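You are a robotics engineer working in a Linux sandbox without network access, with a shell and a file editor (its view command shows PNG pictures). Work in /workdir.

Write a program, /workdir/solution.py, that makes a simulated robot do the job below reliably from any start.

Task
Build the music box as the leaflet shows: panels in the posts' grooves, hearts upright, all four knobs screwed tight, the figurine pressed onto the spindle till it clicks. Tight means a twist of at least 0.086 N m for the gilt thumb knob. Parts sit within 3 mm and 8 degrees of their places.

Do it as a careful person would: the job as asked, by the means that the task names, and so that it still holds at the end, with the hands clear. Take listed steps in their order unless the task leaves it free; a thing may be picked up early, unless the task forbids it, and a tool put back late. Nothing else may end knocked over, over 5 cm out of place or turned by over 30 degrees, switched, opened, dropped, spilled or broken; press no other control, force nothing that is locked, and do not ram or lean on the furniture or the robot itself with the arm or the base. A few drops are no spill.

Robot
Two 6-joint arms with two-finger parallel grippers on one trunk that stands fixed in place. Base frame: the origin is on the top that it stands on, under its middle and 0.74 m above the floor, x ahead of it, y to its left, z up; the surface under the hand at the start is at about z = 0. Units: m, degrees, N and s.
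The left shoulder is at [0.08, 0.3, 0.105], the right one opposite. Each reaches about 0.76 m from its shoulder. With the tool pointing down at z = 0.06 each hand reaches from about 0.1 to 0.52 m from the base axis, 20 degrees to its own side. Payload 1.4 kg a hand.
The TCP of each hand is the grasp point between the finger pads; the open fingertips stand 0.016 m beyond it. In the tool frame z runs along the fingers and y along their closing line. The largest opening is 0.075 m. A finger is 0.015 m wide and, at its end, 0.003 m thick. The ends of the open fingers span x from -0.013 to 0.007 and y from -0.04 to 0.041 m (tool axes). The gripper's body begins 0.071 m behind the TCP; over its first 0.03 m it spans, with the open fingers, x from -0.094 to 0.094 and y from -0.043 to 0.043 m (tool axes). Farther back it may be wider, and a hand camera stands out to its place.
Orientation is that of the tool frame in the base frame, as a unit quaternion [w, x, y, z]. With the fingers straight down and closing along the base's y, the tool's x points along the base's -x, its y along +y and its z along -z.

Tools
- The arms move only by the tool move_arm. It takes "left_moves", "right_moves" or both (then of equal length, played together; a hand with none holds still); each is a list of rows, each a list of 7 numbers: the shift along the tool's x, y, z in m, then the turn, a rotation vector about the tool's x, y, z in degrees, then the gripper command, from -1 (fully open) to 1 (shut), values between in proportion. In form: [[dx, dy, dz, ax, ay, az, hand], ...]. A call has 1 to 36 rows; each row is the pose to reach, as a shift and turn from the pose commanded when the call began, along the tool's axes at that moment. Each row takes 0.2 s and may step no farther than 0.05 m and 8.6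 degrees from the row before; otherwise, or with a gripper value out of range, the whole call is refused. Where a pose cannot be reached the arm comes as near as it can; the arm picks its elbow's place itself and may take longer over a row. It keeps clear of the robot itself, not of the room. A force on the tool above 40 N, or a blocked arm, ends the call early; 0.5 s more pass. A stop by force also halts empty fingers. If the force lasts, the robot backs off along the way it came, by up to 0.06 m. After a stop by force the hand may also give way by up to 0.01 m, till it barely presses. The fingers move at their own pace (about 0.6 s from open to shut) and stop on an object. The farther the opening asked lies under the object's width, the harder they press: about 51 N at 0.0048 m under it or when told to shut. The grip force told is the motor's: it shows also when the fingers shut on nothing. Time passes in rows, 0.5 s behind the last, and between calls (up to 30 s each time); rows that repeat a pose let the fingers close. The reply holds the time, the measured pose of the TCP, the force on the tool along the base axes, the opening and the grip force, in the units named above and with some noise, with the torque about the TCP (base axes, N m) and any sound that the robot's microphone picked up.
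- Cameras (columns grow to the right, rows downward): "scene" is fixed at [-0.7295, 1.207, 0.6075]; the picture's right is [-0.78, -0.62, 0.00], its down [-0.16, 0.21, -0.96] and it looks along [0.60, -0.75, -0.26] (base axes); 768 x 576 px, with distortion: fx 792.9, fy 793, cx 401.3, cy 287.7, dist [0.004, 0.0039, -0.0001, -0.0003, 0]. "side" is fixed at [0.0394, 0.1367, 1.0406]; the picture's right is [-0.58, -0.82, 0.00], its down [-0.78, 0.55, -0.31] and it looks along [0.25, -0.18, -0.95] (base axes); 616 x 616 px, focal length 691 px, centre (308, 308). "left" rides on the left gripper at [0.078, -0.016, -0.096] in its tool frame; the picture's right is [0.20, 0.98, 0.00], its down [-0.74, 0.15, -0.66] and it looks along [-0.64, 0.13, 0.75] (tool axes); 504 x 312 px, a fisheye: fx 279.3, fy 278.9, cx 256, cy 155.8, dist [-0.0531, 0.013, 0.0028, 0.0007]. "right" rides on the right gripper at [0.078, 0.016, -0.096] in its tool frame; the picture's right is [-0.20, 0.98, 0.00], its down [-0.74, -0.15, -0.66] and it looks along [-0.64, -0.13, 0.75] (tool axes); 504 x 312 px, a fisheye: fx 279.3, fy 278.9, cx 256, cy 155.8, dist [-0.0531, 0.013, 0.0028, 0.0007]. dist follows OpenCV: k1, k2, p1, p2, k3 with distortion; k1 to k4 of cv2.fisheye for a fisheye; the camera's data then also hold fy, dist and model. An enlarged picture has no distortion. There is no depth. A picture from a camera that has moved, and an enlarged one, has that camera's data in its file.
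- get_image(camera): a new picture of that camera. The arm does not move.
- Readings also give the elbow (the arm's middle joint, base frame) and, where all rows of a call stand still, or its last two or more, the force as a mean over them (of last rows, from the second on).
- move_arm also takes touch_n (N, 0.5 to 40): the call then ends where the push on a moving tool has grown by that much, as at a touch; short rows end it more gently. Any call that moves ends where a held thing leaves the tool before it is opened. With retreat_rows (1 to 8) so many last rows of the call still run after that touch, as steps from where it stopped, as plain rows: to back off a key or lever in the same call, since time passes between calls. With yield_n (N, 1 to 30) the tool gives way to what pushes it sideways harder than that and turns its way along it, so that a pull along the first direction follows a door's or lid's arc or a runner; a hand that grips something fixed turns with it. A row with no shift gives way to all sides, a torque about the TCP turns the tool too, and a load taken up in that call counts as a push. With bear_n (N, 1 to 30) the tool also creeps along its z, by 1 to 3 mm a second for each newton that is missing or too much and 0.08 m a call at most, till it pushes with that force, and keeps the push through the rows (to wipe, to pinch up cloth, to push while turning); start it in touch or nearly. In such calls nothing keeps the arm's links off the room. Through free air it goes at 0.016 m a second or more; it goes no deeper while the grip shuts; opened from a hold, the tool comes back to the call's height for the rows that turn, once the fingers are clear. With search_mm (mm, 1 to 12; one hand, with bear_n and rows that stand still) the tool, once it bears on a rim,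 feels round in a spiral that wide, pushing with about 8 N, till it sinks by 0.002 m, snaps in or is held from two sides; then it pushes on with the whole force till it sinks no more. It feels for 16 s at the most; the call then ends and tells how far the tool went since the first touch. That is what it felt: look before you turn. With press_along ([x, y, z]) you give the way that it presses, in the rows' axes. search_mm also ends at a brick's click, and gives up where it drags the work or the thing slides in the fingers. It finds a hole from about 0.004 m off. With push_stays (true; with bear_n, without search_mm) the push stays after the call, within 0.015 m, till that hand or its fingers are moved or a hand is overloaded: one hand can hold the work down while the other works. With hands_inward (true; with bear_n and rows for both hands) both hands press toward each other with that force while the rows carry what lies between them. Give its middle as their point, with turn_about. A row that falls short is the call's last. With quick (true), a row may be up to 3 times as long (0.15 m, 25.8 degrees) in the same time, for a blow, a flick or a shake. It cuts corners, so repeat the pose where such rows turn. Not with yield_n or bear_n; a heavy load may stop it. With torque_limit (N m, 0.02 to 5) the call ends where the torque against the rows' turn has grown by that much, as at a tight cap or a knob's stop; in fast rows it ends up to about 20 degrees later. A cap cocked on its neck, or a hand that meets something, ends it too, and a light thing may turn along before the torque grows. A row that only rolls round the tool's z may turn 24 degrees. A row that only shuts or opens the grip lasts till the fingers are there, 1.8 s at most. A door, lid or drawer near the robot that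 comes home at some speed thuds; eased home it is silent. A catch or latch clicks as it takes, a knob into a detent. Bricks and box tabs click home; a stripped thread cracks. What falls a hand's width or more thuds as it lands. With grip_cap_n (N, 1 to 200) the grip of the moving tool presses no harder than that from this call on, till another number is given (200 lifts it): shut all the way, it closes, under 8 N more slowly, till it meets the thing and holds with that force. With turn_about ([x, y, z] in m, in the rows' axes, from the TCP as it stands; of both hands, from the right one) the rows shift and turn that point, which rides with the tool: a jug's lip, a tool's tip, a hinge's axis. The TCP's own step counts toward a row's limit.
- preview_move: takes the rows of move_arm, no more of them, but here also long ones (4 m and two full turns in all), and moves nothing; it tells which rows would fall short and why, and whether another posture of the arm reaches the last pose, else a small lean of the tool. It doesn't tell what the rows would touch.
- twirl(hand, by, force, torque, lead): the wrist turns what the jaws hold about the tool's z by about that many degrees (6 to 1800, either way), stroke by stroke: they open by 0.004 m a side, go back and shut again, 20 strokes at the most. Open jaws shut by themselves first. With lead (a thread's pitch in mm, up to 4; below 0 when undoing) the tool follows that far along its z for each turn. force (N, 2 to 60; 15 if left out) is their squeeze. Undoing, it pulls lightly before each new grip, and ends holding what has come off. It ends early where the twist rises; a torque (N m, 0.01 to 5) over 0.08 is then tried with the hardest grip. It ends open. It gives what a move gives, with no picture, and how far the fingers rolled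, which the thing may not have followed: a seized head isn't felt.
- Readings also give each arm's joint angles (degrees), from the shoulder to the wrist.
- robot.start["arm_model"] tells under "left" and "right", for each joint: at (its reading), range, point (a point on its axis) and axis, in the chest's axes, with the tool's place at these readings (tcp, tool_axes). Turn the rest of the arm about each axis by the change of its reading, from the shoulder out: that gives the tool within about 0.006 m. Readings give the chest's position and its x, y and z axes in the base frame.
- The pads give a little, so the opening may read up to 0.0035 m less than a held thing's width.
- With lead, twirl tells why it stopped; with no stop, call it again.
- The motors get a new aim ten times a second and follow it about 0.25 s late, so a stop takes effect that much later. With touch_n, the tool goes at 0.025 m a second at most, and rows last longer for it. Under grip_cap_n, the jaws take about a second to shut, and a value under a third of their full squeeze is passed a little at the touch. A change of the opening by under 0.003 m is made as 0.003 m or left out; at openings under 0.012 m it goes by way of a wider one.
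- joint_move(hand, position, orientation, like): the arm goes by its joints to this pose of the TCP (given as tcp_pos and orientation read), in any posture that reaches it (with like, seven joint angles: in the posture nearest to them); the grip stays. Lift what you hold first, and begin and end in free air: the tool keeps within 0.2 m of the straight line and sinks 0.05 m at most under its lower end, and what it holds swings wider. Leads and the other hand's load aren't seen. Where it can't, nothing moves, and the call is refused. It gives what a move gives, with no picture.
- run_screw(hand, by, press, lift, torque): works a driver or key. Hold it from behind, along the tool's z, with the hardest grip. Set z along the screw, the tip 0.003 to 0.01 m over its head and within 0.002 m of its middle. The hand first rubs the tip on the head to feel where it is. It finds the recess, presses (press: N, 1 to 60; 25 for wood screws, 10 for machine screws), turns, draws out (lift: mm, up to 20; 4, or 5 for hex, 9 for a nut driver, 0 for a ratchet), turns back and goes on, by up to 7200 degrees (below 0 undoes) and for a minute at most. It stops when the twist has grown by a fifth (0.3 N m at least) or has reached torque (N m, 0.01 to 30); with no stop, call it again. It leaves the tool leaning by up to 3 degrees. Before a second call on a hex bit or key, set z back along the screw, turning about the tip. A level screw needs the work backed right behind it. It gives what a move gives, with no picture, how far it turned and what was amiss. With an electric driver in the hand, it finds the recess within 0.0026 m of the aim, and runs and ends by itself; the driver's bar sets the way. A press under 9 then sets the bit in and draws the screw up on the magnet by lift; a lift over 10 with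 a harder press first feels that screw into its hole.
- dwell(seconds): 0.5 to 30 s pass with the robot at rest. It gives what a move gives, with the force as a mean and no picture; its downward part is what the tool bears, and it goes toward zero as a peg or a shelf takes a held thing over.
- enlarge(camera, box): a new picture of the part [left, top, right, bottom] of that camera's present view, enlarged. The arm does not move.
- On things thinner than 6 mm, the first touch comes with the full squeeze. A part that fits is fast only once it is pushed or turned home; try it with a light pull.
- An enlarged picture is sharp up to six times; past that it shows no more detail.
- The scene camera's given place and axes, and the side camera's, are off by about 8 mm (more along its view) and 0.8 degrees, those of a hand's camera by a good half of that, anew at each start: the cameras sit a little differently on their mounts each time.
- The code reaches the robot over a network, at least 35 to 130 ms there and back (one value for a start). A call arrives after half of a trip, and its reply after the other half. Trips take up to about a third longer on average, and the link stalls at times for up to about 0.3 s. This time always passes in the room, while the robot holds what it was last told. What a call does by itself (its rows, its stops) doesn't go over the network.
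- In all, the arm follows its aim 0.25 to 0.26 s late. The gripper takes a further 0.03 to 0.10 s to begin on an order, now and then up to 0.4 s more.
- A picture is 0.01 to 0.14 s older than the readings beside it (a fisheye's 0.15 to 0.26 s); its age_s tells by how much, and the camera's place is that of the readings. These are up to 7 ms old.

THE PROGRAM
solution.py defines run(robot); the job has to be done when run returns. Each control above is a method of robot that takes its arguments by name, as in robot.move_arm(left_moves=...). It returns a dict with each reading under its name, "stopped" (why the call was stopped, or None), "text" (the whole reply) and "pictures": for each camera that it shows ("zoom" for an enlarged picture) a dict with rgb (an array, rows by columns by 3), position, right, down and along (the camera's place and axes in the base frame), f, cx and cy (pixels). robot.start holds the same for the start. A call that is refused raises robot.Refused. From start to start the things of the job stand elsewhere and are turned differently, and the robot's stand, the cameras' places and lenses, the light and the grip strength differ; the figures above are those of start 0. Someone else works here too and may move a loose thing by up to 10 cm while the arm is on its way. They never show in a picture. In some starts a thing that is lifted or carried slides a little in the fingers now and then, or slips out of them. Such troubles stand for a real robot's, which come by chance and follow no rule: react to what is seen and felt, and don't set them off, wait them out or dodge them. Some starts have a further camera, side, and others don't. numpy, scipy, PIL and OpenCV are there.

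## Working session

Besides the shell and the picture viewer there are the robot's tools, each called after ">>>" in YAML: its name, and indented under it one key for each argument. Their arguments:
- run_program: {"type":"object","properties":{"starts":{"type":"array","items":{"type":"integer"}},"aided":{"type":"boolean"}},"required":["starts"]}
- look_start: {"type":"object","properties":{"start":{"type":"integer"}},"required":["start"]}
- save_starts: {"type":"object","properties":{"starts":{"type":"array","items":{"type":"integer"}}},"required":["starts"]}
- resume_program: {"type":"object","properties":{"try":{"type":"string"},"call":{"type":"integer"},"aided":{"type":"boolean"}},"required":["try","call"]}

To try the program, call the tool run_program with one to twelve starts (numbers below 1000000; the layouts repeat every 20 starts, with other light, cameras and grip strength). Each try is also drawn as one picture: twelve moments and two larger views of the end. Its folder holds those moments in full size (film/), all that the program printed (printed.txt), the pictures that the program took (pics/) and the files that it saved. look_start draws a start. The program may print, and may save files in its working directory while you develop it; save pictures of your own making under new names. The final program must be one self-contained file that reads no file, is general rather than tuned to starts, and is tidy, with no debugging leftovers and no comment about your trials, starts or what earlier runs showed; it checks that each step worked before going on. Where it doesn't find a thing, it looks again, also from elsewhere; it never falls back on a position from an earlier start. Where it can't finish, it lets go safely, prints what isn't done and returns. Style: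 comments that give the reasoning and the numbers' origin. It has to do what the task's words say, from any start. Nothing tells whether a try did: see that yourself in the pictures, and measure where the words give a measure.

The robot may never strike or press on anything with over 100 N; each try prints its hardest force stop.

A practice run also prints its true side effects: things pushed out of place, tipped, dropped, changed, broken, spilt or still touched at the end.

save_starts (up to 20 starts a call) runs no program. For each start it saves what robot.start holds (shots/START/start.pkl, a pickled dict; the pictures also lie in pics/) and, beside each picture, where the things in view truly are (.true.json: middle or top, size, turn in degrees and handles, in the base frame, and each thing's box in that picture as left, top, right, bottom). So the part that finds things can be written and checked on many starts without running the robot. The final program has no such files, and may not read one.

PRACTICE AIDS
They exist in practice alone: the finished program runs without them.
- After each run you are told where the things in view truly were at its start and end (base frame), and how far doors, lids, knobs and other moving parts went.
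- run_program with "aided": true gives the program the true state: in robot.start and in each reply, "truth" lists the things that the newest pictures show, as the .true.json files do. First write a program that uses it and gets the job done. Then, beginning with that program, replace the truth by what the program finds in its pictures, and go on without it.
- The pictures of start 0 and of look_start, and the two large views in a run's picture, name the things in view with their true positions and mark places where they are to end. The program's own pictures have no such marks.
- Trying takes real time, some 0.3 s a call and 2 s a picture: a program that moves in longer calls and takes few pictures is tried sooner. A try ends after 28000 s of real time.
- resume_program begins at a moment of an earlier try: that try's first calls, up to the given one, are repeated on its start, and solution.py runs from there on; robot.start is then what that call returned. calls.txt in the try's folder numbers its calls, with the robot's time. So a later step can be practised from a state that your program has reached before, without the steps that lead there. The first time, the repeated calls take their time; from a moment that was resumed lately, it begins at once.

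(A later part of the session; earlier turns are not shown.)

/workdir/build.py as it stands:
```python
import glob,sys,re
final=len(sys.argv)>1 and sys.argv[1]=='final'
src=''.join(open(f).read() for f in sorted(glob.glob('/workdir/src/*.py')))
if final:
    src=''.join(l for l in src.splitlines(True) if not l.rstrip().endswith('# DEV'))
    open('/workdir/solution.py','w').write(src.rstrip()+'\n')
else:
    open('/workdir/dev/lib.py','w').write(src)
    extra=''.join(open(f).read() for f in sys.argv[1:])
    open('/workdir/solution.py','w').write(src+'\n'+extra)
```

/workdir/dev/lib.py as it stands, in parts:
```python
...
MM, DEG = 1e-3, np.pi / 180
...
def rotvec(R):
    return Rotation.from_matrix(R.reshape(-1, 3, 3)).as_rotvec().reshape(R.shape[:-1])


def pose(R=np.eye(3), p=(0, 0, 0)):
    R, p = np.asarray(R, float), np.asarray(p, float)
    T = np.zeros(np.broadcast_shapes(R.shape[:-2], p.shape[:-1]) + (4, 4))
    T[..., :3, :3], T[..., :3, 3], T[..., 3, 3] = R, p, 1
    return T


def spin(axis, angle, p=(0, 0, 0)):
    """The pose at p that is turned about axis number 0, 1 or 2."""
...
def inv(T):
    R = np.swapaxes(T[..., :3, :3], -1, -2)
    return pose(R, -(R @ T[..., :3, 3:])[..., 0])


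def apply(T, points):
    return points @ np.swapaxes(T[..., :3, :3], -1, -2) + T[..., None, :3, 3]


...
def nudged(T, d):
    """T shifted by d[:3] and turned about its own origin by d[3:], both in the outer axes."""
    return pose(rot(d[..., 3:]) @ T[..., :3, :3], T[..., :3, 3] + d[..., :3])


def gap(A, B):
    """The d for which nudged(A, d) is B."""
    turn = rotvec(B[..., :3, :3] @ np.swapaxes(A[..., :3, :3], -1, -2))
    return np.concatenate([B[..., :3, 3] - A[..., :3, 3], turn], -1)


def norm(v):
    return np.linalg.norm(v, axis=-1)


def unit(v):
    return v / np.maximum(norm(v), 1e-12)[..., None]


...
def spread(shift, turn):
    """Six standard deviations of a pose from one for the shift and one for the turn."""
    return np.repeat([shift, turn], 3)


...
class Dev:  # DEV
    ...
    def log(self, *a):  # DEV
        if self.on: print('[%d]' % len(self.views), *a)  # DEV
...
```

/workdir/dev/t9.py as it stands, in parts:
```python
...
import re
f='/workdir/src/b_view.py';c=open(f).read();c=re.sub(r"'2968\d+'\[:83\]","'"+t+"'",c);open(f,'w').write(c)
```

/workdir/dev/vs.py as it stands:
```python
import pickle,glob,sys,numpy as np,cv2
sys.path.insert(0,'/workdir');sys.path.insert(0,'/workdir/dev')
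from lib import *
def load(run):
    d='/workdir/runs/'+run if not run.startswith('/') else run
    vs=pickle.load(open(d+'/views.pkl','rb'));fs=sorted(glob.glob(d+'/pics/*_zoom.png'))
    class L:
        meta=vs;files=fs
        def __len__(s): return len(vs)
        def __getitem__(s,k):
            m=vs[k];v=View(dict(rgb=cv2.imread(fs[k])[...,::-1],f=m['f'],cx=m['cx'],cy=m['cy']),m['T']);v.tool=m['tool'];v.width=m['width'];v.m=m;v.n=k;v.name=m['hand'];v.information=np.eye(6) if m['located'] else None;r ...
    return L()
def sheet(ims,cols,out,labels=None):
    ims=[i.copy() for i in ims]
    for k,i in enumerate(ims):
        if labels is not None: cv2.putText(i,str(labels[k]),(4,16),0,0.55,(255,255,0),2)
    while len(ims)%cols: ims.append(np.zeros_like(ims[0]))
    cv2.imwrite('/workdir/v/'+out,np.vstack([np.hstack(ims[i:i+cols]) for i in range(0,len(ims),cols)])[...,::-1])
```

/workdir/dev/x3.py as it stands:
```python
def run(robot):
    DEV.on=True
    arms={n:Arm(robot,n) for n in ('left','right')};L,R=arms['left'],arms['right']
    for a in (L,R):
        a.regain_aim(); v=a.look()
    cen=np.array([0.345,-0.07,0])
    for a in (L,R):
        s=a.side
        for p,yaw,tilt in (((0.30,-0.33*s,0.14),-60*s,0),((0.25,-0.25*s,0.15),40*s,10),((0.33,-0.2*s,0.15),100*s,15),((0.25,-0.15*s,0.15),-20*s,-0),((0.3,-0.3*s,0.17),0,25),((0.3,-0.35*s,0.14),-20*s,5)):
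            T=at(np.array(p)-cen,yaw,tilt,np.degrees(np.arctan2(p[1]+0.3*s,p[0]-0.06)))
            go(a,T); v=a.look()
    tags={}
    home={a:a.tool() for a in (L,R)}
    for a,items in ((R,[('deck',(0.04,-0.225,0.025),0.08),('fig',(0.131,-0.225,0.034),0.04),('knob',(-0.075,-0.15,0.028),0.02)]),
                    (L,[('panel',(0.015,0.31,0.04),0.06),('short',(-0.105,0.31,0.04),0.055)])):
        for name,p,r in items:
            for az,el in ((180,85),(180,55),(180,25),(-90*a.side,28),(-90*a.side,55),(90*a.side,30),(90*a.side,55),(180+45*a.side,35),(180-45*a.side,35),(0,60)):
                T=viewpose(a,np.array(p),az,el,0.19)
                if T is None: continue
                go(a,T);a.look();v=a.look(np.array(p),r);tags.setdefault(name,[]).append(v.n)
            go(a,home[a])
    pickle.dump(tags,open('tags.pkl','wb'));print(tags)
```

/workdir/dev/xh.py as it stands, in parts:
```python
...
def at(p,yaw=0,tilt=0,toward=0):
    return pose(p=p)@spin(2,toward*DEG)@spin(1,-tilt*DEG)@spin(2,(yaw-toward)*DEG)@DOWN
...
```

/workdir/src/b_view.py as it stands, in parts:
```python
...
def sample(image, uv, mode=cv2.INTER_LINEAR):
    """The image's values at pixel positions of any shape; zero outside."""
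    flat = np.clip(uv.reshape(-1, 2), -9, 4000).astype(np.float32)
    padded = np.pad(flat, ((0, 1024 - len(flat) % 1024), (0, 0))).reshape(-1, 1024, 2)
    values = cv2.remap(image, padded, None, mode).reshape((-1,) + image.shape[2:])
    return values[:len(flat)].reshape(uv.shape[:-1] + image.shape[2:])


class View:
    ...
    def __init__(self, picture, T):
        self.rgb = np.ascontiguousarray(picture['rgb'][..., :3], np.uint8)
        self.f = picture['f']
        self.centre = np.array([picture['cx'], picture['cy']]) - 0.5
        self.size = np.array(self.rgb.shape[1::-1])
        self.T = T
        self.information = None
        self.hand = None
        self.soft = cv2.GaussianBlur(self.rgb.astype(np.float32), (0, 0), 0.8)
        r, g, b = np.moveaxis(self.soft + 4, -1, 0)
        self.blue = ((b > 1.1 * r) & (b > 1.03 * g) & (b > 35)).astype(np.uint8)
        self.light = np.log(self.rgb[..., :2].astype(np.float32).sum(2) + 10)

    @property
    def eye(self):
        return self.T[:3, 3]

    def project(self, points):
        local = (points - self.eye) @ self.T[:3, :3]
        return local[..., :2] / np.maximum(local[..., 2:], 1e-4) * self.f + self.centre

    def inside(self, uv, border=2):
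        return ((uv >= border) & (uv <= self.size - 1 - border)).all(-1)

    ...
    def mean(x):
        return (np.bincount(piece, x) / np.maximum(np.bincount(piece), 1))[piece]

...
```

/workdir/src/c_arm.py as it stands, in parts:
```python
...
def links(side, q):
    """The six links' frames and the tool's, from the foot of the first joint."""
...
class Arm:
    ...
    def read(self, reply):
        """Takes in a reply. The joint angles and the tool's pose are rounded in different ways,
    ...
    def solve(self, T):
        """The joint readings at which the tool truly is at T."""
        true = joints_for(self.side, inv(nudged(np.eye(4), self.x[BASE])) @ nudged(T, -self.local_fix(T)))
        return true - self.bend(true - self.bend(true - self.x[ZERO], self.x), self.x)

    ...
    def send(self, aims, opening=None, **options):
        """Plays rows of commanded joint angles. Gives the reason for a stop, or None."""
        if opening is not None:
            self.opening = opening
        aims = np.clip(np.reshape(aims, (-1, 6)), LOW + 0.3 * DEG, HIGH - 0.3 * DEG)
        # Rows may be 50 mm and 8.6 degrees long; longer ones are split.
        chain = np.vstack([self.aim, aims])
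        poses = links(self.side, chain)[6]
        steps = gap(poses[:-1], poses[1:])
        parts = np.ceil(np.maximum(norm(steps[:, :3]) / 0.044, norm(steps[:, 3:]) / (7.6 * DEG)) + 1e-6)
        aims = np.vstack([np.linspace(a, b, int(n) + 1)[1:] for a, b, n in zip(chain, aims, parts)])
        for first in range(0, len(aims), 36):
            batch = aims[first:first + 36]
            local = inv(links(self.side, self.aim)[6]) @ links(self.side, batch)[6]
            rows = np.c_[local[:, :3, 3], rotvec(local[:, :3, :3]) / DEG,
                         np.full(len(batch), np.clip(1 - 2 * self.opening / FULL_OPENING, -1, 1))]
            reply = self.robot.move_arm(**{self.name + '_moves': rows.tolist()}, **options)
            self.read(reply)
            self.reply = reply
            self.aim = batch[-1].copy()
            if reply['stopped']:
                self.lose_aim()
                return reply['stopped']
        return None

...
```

View /workdir/v/a.png

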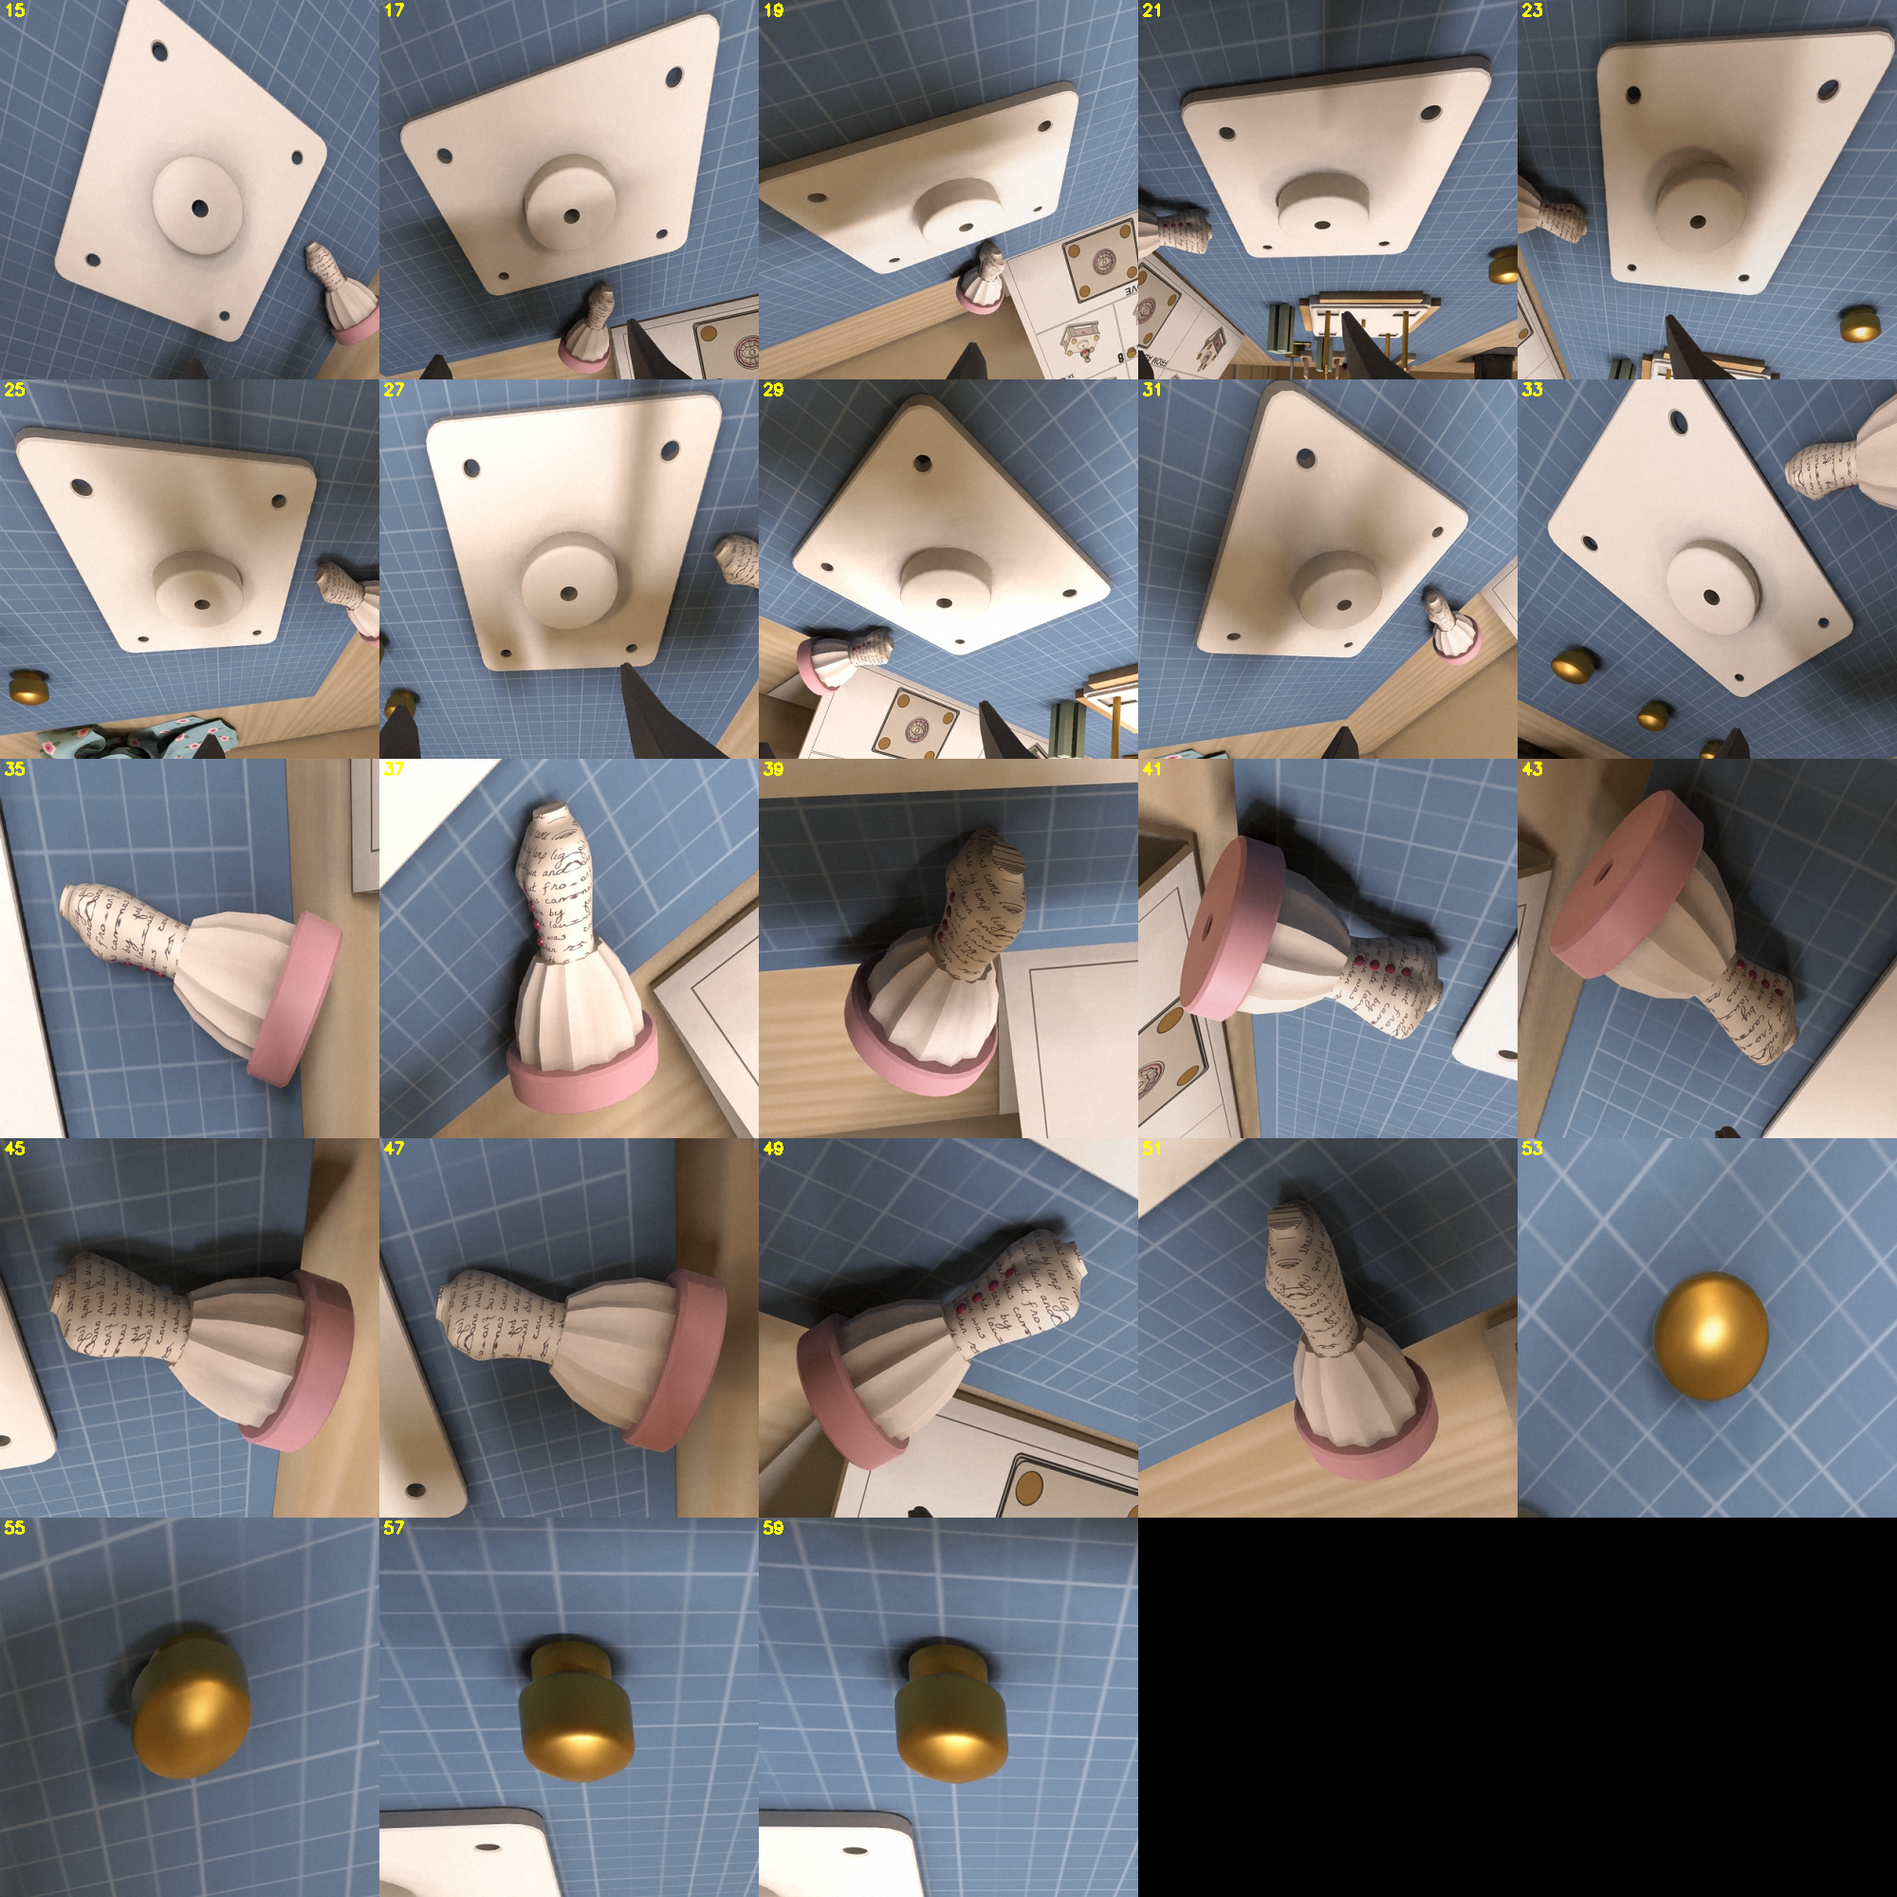

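```bash
cd /workdir && cat > src/d_shape.py <<'E'

# ---------------------------------------------------------------------------------------------
# Shapes. A solid is a stack of rings (in mm) with a colour; a shape is a few solids.

GREEN, BRASS, CREAM, PINK, DARK, OTHER = range(6)


def oblong(x, y, corner=0.0):
    """A rectangle's outline with rounded corners, anticlockwise."""
    a = (np.arange(4)[:, None] + np.linspace(0, 1, 6 if corner else 1)) * np.pi / 2
    middles = np.array([[1, 1], [-1, 1], [-1, -1], [1, -1]]) * (x / 2 - corner, y / 2 - corner)
    return (middles[:, None] + corner * np.stack([np.cos(a), np.sin(a)], -1)).reshape(-1, 2)


def prism(outline, low, high, chamfer=0.0, at=(0, 0)):
    outline = np.asarray(outline, float)
    n = unit(np.roll(outline, -1, 0) - outline) @ np.array([[0, -1], [1, 0]])
    before = np.roll(n, 1, 0)
    inner = outline - chamfer * (n + before) / (1 + (n * before).sum(1, keepdims=True))
    layers = [(inner, low), (outline, low + chamfer), (outline, high - chamfer), (inner, high)]
    return np.array([np.c_[ring + at, np.full(len(ring), z)] for ring, z in layers[::1 if chamfer else 3]])


def lathe(*profile, at=(0, 0), sides=32):
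    """A round solid from (radius, z) or (radius along x, radius along y, z), bottom first."""
    a = np.arange(sides) * 2 * np.pi / sides
    return np.array([np.c_[p[0] * np.cos(a) + at[0], p[-2] * np.sin(a) + at[1], np.full(sides, p[-1])]
                     for p in profile])


def hole(radius, z, at=(0, 0)):
    """A hole's mouth, as a flat disc just clear of the face that it lies in."""
    return lathe((radius, z - 0.03), (radius, z + 0.03), at=at, sides=16)


class Shape:
    """Faces for hiding, points on edges for fitting, and points on faces for colour and room."""

    def __init__(self, *solids, spacing=2.0):
        self.solids = [rings * MM for _, rings in solids]
        faces, edges = [], []
        for (colour, _), rings in zip(solids, self.solids):
            ends = [np.broadcast_to(r.mean(0), r[None].shape) for r in (rings[0], rings[-1])]
            a = np.concatenate([ends[0], rings, ends[1]])
            b = np.roll(a, -1, 1)
            quads = np.stack([a[:-1], b[:-1], b[1:], a[1:]], 2)
            n = np.cross(quads[:, :, 2] - quads[:, :, 0], quads[:, :, 3] - quads[:, :, 1])
            n[[0, -1]] = n[[0, -1]].sum(1, keepdims=True)
            n = unit(n)
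            faces.append((quads.reshape(-1, 4, 3), n.reshape(-1, 3), np.full(n.size // 3, colour)))
            edges.append(np.stack([a[1:-1], b[1:-1], n[:-1], n[1:]], 2).reshape(-1, 4, 3))
            edges.append(np.stack([a[1:-2], a[2:-1], n[1:-1], np.roll(n, 1, 1)[1:-1]], 2).reshape(-1, 4, 3))
        self.quads, self.normals, colours = (np.concatenate(part) for part in zip(*faces))
        self.corners = np.concatenate([rings.reshape(-1, 3) for rings in self.solids])
        self.middle = (self.corners.min(0) + self.corners.max(0)) / 2
        self.radius = norm(self.corners - self.middle).max()

        edges = np.concatenate(edges)
        edges = edges[norm(edges[:, 1] - edges[:, 0]) > 0.2 * MM]
        count = np.ceil(norm(edges[:, 1] - edges[:, 0]) / (spacing * MM)).astype(int)
        share = np.concatenate([(np.arange(c) + 0.5) / c for c in count])[:, None]
        start, end, self.left, self.right = np.moveaxis(np.repeat(edges, count, 0), 1, 0)
        self.edge, self.run = start + share * (end - start), (end - start) / np.repeat(count, count)[:, None]
        self.sharp = (self.left * self.right).sum(1) < np.cos(40 * DEG)

        # Evenly by area, at low-discrepancy places within the faces.
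        q = self.quads
        area = np.cumsum(norm(np.cross(q[:, 2] - q[:, 0], q[:, 3] - q[:, 1])))
        k = np.arange(400) + 0.5
        face = np.searchsorted(area, k * 0.6180340 % 1 * area[-1])
        s, t = (k * 0.7548777 % 1)[:, None], (k * 0.5698403 % 1)[:, None]
        q = q[face]
        t = np.where(norm(q[:, 1:2] - q[:, :1]) < 1e-9, t ** 0.5, t)
        t = np.where(norm(q[:, 3:] - q[:, 2:3]) < 1e-9, t ** 2, t)
        self.skin = (1 - t) * ((1 - s) * q[:, 0] + s * q[:, 1]) + t * ((1 - s) * q[:, 3] + s * q[:, 2])
        self.skin_normal, self.skin_colour = self.normals[face], colours[face]

    def hides(self, T, eye, points, slack=0.4 * MM):
        """Which world points this shape, at pose T, hides from the eye."""
        back = inv(T)
        eye, points = apply(back, eye[None])[0], apply(back, points)
        rays, to_middle = points - eye, self.middle - eye
        length = norm(rays)
        near = (norm(np.cross(rays, to_middle)) < self.radius * length) & (length > norm(to_middle) - self.radius)
        hidden = np.zeros(len(points), bool)
        if near.any():
            quads = self.quads - eye
            offset = (quads[:, 0] * self.normals).sum(1)
            quads, normals, offset = quads[offset < 0], self.normals[offset < 0], offset[offset < 0]
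            rays = rays[near].astype(np.float32)
            behind = rays @ normals.T.astype(np.float32) < offset - slack
            for k in range(4):
                behind &= rays @ np.cross(quads[:, k], quads[:, k - 1]).T.astype(np.float32) >= 0
            hidden[near] = behind.any(1)
        return hidden


def unhidden(view, points, things):
    """Which points the view shows, given (shape, pose) pairs that may stand in the way."""
    shown = view.inside(view.project(points), 3)
    for shape, T in things:
        shown[shown] = ~shape.hides(T, view.eye, points[shown])
    return shown


def edge_matches(view, shape, T, others, reach):
    """For the edge points that the view shows: their places on the shape, their weights, the
    lines' normals in the picture, and the picture's edges within `reach` across each line."""
    to_eye = apply(inv(T), view.eye[None])[0] - shape.edge
    left, right = (shape.left * to_eye).sum(1) > 0, (shape.right * to_eye).sum(1) > 0
    # Outlines count fully; creases may show no contrast, and count less.
    kind = (left != right) + 0.4 * (left & right & shape.sharp)
    index = np.flatnonzero(kind)
    index = index[unhidden(view, apply(T, shape.edge[index]), [(shape, T), *others])]
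    uv = view.project(apply(T, shape.edge[index]))
    run = view.project(apply(T, shape.edge[index] + shape.run[index])) - uv
    along = unit(run)
    across = along @ np.array([[0, 1], [-1, 0]])
    scale = view.f / max(norm(apply(T, shape.middle[None])[0] - view.eye), 0.05)
    half = int(np.clip(reach * scale + 3, 4, 45))
    steps = np.arange(-half - 1, half + 2)
    line = uv[:, None] + across[:, None] * steps[:, None]
    gx, gy = sample(view.slope[0], line), sample(view.slope[1], line)
    normal = norm(gx * across[:, None, :1] + gy * across[:, None, 1:])
    skew = norm(gx * along[:, None, :1] + gy * along[:, None, 1:])
    a, b, c = normal[:, :-2], normal[:, 1:-1], normal[:, 2:]
    place = steps[1:-1] + np.clip(0.5 * (c - a) / np.maximum(2 * b - a - c, 1e-6), -0.5, 0.5)
    strength = np.maximum(b - 1.5 * skew[:, 1:-1], 0) * (b >= a) * (b > c) * sample(view.gain, line[:, 1:-1])
    place += (uv * across).sum(1, keepdims=True)
    return shape.edge[index], kind[index] * norm(run), across, place, strength ** 2 / (1 + strength ** 2), scale


def fit(shape, T, views, doubt, reach=None, prior=None):
    """Moves a shape till its edges lie on the edges in the views, each given with the things that
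    may hide it there. `doubt` is the covariance of the prior pose, about the shape's middle.
    Gives the pose, its covariance, and the share of the shown edges that were found."""
    centred = pose(p=shape.middle)
    prior, T = (T if prior is None else prior) @ centred, T @ centred
    stay = np.linalg.inv(doubt)
    reach = reach or 2 * np.sqrt(np.diag(doubt)[:3].max())
    H, found, shown = stay, 0, 0
    for width in np.geomspace(max(reach, 0.6 * MM), 0.5 * MM, 2 + int(np.log2(max(reach / MM, 1)))):
        matches = [edge_matches(view, shape, T @ inv(centred), others, 1.5 * width) for view, others in views]
        for blur in width * np.array([0.6, 0.5, 0.4, 0.3]):
            H, pull, found, shown = stay.copy(), stay @ gap(T, prior), 0, 0
            for (view, _), (points, weight, across, place, strength, scale) in zip(views, matches):
                world = apply(T, points - shape.middle)
                uv, depth = view.project(world), (world - view.eye) @ view.T[:3, 2]
                off = place - (uv * across).sum(1, keepdims=True)
                sigma = max(blur * scale, 0.7)
                likely = strength * np.exp(-0.5 * (off / sigma) ** 2)
                total = likely.sum(1)
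                sure = total / (total + 0.15)
                plane = np.c_[across * view.f, -((uv - view.centre) * across).sum(1)] @ view.T[:3, :3].T
                J = np.c_[plane, np.cross(world - T[:3, 3], plane)] / depth[:, None]
                # Some 12 pixels of edge count as one measurement; the model is good to 0.15 mm.
                w = weight * sure / 12 / (0.5 * sigma ** 2 + (0.15 * MM * scale) ** 2)
                H += J.T @ (J * w[:, None])
                pull += J.T @ (w * (likely * off).sum(1) / np.maximum(total, 1e-9))
                near = strength * np.exp(-0.5 * (off / max(0.3 * MM * scale, 0.9)) ** 2)
                found, shown = found + weight @ near.max(1), shown + weight.sum()
            T = nudged(T, np.linalg.solve(H, pull))
    return T @ inv(centred), np.linalg.inv(H), found / (shown + 20)
E
python3 - <<'E'
s=open('/workdir/src/b_view.py').read()
s=s.replace("""        self.light = np.log(self.rgb[..., :2].astype(np.float32).sum(2) + 10)
""","""        self.light = np.log(self.rgb[..., :2].astype(np.float32).sum(2) + 10)
        self.slope = [cv2.Sobel(self.soft, -1, 1 - k, k, scale=1 / 8) for k in (0, 1)]
        # An edge counts from about 2 % of the brightness per pixel; grid lines and shadows on
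        # the board do not count.
        self.gain = (1 - cv2.erode(self.blue, np.ones((3, 3), np.uint8))) / (0.02 * norm(self.soft) + 1.5)
""")
open('/workdir/src/b_view.py','w').write(s)
s=open('/workdir/src/c_arm.py').read()
old=s[s.index("        chain = np.vstack([self.aim, aims])\n"):s.index("        for first in range(0, len(aims), 36):")]
new="""        while True:
            chain = np.vstack([self.aim, aims])
            poses = links(self.side, chain)[6]
            steps = gap(poses[:-1], poses[1:])
            parts = 1 + np.maximum(norm(steps[:, :3]) / 0.048, norm(steps[:, 3:]) / (8.3 * DEG)).astype(int)
            if parts.max() == 1:
                break
            aims = np.vstack([np.linspace(a, b, n + 1)[1:] for a, b, n in zip(chain, aims, parts)])
"""
open('/workdir/src/c_arm.py','w').write(s.replace(old,new))
E
python3 - <<'E'
s=open('/workdir/dev/x3.py').read()
s=s.replace("""(R,[('deck',(0.04,-0.225,0.025),0.08),('fig',(0.131,-0.225,0.034),0.04),('knob',(-0.075,-0.15,0.028),0.02)]),""","""(R,[('post3',(-0.187,-0.003,0.025),0.04)]),""")
open('/workdir/dev/x3.py','w').write(s)
E
python3 build.py dev/xh.py dev/x3.py
```

```text
(no output)
```

>>> run_program:
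  starts: [0]

```text
start 0: the program ran to its end; ended at 186 s after 110 calls; force stops 0; side effects: none; picture: runs/008_start0/film.png
truly, at the start (base frame, m): musical movement middle [0.437, 0.118, 0.054], turned 177.0 degrees; grooved corner post middle [0.384, 0.07, 0.043], turned -78.0 degrees; grooved corner post middle [0.429, -0.099, 0.043], turned -157.0 degrees; grooved corner post middle [0.158, -0.073, 0.025], turned -150.0 degrees; grooved corner post middle [0.152, -0.03, 0.025], turned -102.0 degrees; long striped panel middle [0.42, 0.24, 0.041], turned -90.0 degrees; long striped panel middle [0.36, 0.24, 0.041], turned -90.0 degrees; short striped panel middle [0.3, 0.24, 0.041], turned -90.0 degrees; short striped panel middle [0.24, 0.24, 0.041], turned -90.0 degrees; music box deck middle [0.385, -0.295, 0.027], turned -90.0 degrees; gilt thumb knob middle [0.27, -0.22, 0.028], turned -90.0 degrees; gilt thumb knob middle [0.27, -0.275, 0.028], turned -90.0 degrees; gilt thumb knob middle [0.27, -0.33, 0.028], turned -90.0 degrees; gilt thumb knob middle [0.27, -0.385, 0.028], turned -90.0 degrees; turntable figurine middle [0.476, -0.295, 0.034], turned 154.0 degrees; pink baby t-shirt middle [0.268, 0.476, 0.034], its own corners (two of the hem, then the upper outer ends) [[0.22, 0.437, 0.002], [0.251, 0.454, 0.002], [0.348, 0.425, 0.006], [0.231, 0.566, 0.001]], the middle of its top edge [0.348, 0.519, 0.008], 23% lying open
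truly, at the end (base frame, m): musical movement middle [0.437, 0.118, 0.054], turned 177.0 degrees; grooved corner post middle [0.384, 0.07, 0.043], turned -78.0 degrees; grooved corner post middle [0.429, -0.099, 0.043], turned -157.0 degrees; grooved corner post middle [0.158, -0.073, 0.025], turned -150.0 degrees; grooved corner post middle [0.152, -0.03, 0.025], turned -102.0 degrees; long striped panel middle [0.42, 0.24, 0.041], turned -90.0 degrees; long striped panel middle [0.36, 0.24, 0.041], turned -90.0 degrees; short striped panel middle [0.3, 0.24, 0.041], turned -90.0 degrees; short striped panel middle [0.24, 0.24, 0.041], turned -90.0 degrees; music box deck middle [0.385, -0.295, 0.027], turned -90.0 degrees; gilt thumb knob middle [0.27, -0.22, 0.028], turned -90.0 degrees; gilt thumb knob middle [0.27, -0.275, 0.028], turned -90.0 degrees; gilt thumb knob middle [0.27, -0.33, 0.028], turned -90.0 degrees; gilt thumb knob middle [0.27, -0.385, 0.028], turned -90.0 degrees; turntable figurine middle [0.476, -0.295, 0.034], turned 154.0 degrees; pink baby t-shirt middle [0.268, 0.476, 0.034], its own corners (two of the hem, then the upper outer ends) [[0.22, 0.437, 0.002], [0.251, 0.454, 0.002], [0.348, 0.425, 0.006], [0.231, 0.566, 0.001]], the middle of its top edge [0.348, 0.519, 0.008], 23% lying open
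{'post3': [15, 17, 19, 21, 23, 25, 27], 'panel': [29, 31, 33, 35, 37, 39, 41, 43, 45, 47], 'short': [49, 51, 53, 55, 57, 59, 61, 63]}
```

```bash
cd /workdir/dev; python3 - <<'E'
from vs import *
V=load('008_start0')
ks=[29,33,35,41,49,55,17,23]
print([(k,V.meta[k]['located']) for k in range(14,28)])
sheet([cv2.resize(V[k].rgb,(400,400),interpolation=cv2.INTER_AREA) for k in ks],4,'a.png',ks)
E
```

```text
[(14, True), (15, True), (16, True), (17, True), (18, True), (19, True), (20, True), (21, True), (22, True), (23, True), (24, True), (25, True), (26, True), (27, True)]
```

View /workdir/v/a.png

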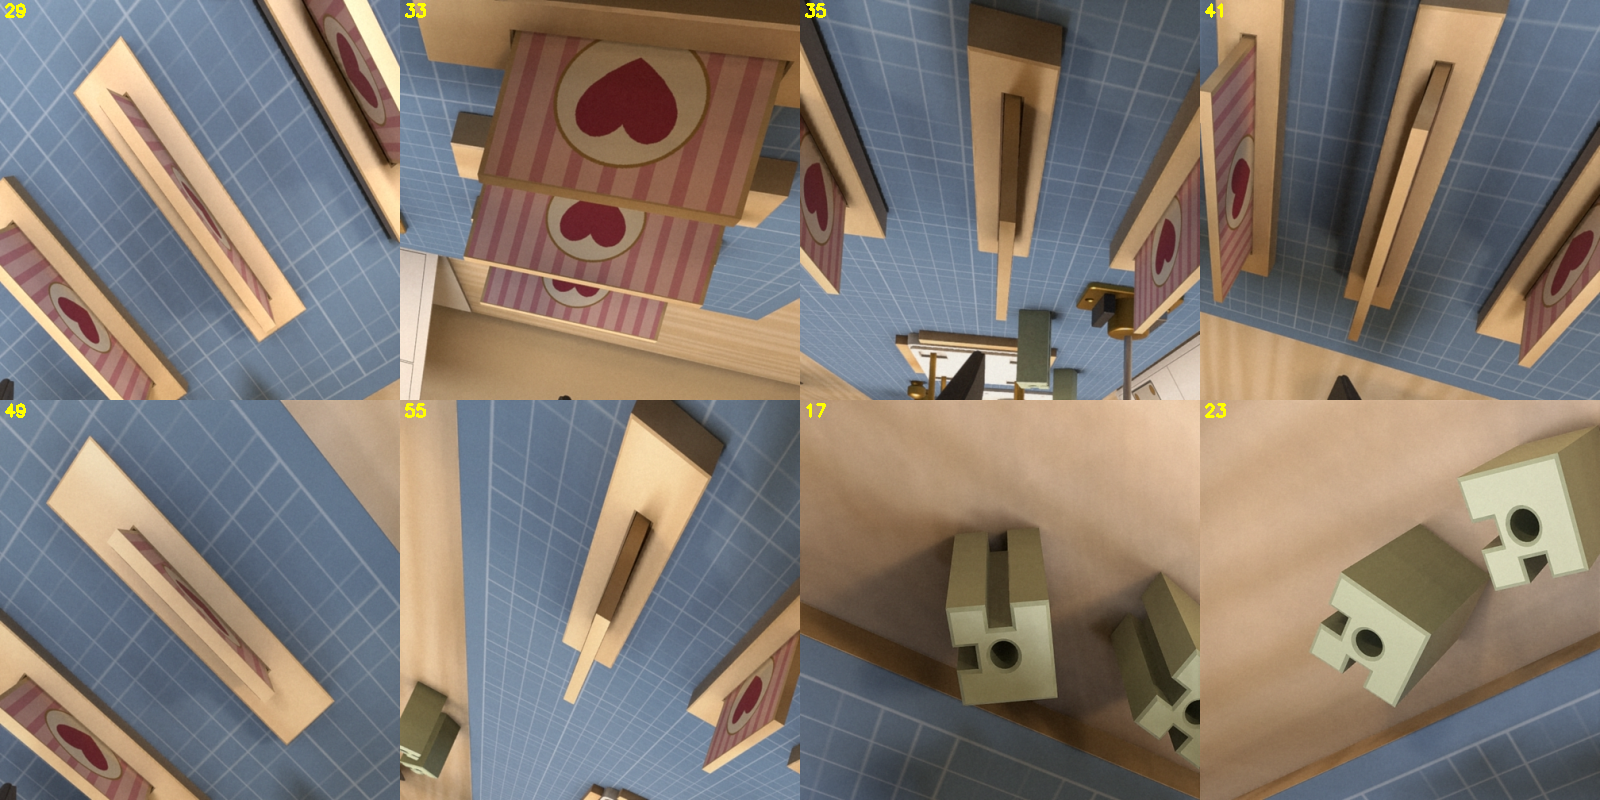

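```bash
cd /workdir/dev; cat >> vs.py <<'E'
def draw(view,items,im=None,z=1,col=((255,255,0),(0,255,255))):
    im=cv2.resize(view.rgb,None,fx=z,fy=z,interpolation=cv2.INTER_CUBIC) if im is None else im
    for shape,T in items:
        to=apply(inv(T),view.eye[None])[0]-shape.edge
        l,r=(shape.left*to).sum(1)>0,(shape.right*to).sum(1)>0
        for m,c in ((l!=r,col[0]),(l&r&shape.sharp,col[1])):
            P=apply(T,shape.edge[m]);ok=unhidden(view,P,items)
            for a,b in zip(view.project(P[ok]-0.25*shape.run[m][ok]@T[:3,:3].T),view.project(P[ok]+0.25*shape.run[m][ok]@T[:3,:3].T)):
                cv2.line(im,tuple(np.int32(((a+.5)*z-.5)*16)),tuple(np.int32(((b+.5)*z-.5)*16)),c,1,cv2.LINE_AA,4)
    return im
def objective(shape,T,views,sig):
    s=n=0
    for v,o in views:
        Tv=T(v) if callable(T) else T;sh=shape(v) if callable(shape) else shape
        P,w,ac,pl,st,sc=edge_matches(v,sh,Tv,o,3*sig)
        off=pl-(v.project(apply(Tv,P))*ac).sum(1,keepdims=True)
        s+=w@np.log(0.15+(st*np.exp(-.5*(off/max(sig*sc,0.8))**2)).max(1));n+=w.sum()
    return s/n
def dims(make,d,T,views,doubt,steps=(1,0.5,0.25,0.1),fixed=()):
    d=dict(d)
    for st in steps:
        sig=max(st*0.7,0.25)*MM
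        for rep in range(2):
            if doubt is not None: T,_,sc=fit(make(**d),T,views,np.diag(doubt**2),max(st*3,1)*MM)
            best=objective(make(**d),T,views,sig)
            for k in d:
                if k in fixed: continue
                for sg in (1,-1):
                    mv=False
                    while True:
                        e=dict(d);e[k]=round(e[k]+sg*st,2)
                        try:o=objective(make(**e),T,views,sig)
                        except Exception as x:break
                        if not o>best+1e-4:break
                        d,best,mv=e,o,True
                    if mv:break
    if doubt is not None:print('T',T[:3,3]/MM,rotvec(T[:3,:3])/DEG,'found %.2f'%sc)
    print(d,'%.3f'%best);return d,T
def crop(view,im,shape,T,size=400,z=1):
    uv=(view.project(apply(T,shape.corners))+.5)*z;c=(uv.min(0)+uv.max(0))/2;h=np.ptp(uv,axis=0).max()*0.56
    s=size/2/h;M=np.array([[s,0,size/2-s*c[0]],[0,s,size/2-s*c[1]]]);return cv2.warpAffine(im,M,(size,size),flags=cv2.INTER_LINEAR)
def show(views,shape,T,out,cols=4,size=380):
    sheet([crop(v,draw(v,[(shape,T)]+list(o),z=2),shape,T,size,2) for v,o in views],cols,out,[v.n for v,o in views])
E
cat > m1.py <<'E'
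from vs import *
import time
A,B,C=load('006_start0'),load('007_start0'),load('008_start0')
vv=lambda V,ks:[(V[k],[]) for k in ks]
flat=np.r_[3*MM,3*MM,0.02*MM,0.02*DEG,0.02*DEG,5*DEG];free=spread(3*MM,5*DEG)
def post(s,g,d,h,c,r):
    s,g,d=s/2,g/2,s/2-d
    return Shape((GREEN,prism([(-s,-s),(s,-s),(s,-g),(d,-g),(d,g),(s,g),(s,s),(g,s),(g,d),(-g,d),(-g,s),(-s,s)],0,h,c)),(DARK,hole(r,h)),(DARK,hole(r,0)))
p0=dict(s=20,g=5,d=5,h=50,c=0.7,r=2.9)
views=vv(C,[15,17,19,21,23,25,27])
for k in range(4):
    t=time.time();T,cov,sc=fit(post(**p0),spin(2,(-150+90*k)*DEG,(-.187,-.003,0)),views,np.diag(free**2));print(k,T[:3,3]/MM,rotvec(T[:3,:3])/DEG,sc,time.time()-t,np.sqrt(np.diag(cov))/spread(MM,DEG))
    if k==0 or sc>best[0]:best=sc,T
d,T=dims(post,p0,best[1],views,free,(0.25,0.1))
def mov(L,W,cr,t,hx,hr,R,H,dc,bx,bw,bl,bh,cx,cw,cl,ch,sr,top):
    return Shape((BRASS,prism(oblong(L,W,cr),0,t,0.4)),(DARK,hole(hr,t,(hx,0))),(DARK,hole(hr,t,(-hx,0))),(BRASS,lathe((R,t),(R,H-dc),(R-dc,H))),(DARK,prism(oblong(bw,bl),t,bh,at=(bx,0))),(OTHER,prism(oblong(cw,cl),t,ch,at=(-cx,0))),(OTHER,lathe((sr,H),(sr,top-1),(sr-1,top),sides=16)))
views=vv(A,[37,39,41,43])
m0=dict(L=60,W=38,cr=4,t=4,hx=24.5,hr=2.5,R=12,H=24,dc=0.8,bx=15.5,bw=6,bl=30,bh=18,cx=15.5,cw=6,cl=30,ch=14,sr=2,top=71)
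d,T=dims(mov,m0,spin(2,177*DEG,(.092,.188,.018)),views,flat)
show(views,mov(**d),T,'a.png')
E
cd .. && python3 build.py dev/xh.py dev/x3.py && cd dev && time python3 m1.py
```

```text
0 [-186.61   -2.6    -0.03] [  -0.01    0.2  -150.18] 0.695445849269916 0.08315491676330566 [0.01 0.01 0.02 0.04 0.03 0.06]
1 [-186.59   -2.57   -0.03] [  0.16   0.12 -60.12] 0.6081958947394054 0.07851600646972656 [0.01 0.01 0.02 0.04 0.03 0.06]
2 [-186.59   -2.58   -0.05] [ 0.17 -0.02 29.81] 0.5099667331302238 0.07651948928833008 [0.01 0.02 0.02 0.04 0.03 0.07]
3 [-186.62   -2.61   -0.03] [  0.13  -0.12 119.72] 0.6166683796626174 0.07638096809387207 [0.01 0.02 0.02 0.04 0.03 0.07]
T [-186.61   -2.59   -0.02] [   0.02    0.21 -150.22] found 0.74
{'s': 20, 'g': 4.65, 'd': 4.5, 'h': 50, 'c': 0.7, 'r': 3.0} -0.256
T [ 92.23 188.23  18.04] [ -0.02   0.08 176.63] found 0.65
{'L': 59.85, 'W': 37.65, 'cr': 3.55, 't': 3.75, 'hx': 25.4, 'hr': 2.6, 'R': 13, 'H': 22.95, 'dc': 0.9, 'bx': 16.65, 'bw': 6.1, 'bl': 29.6, 'bh': 15.75, 'cx': 16.5, 'cw': 6.4, 'cl': 29.55, 'ch': 16.1, 'sr': 2.5, 'top': 70.9} -0.431
real	0m5.747s
user	0m5.825s
sys	0m0.104s
```

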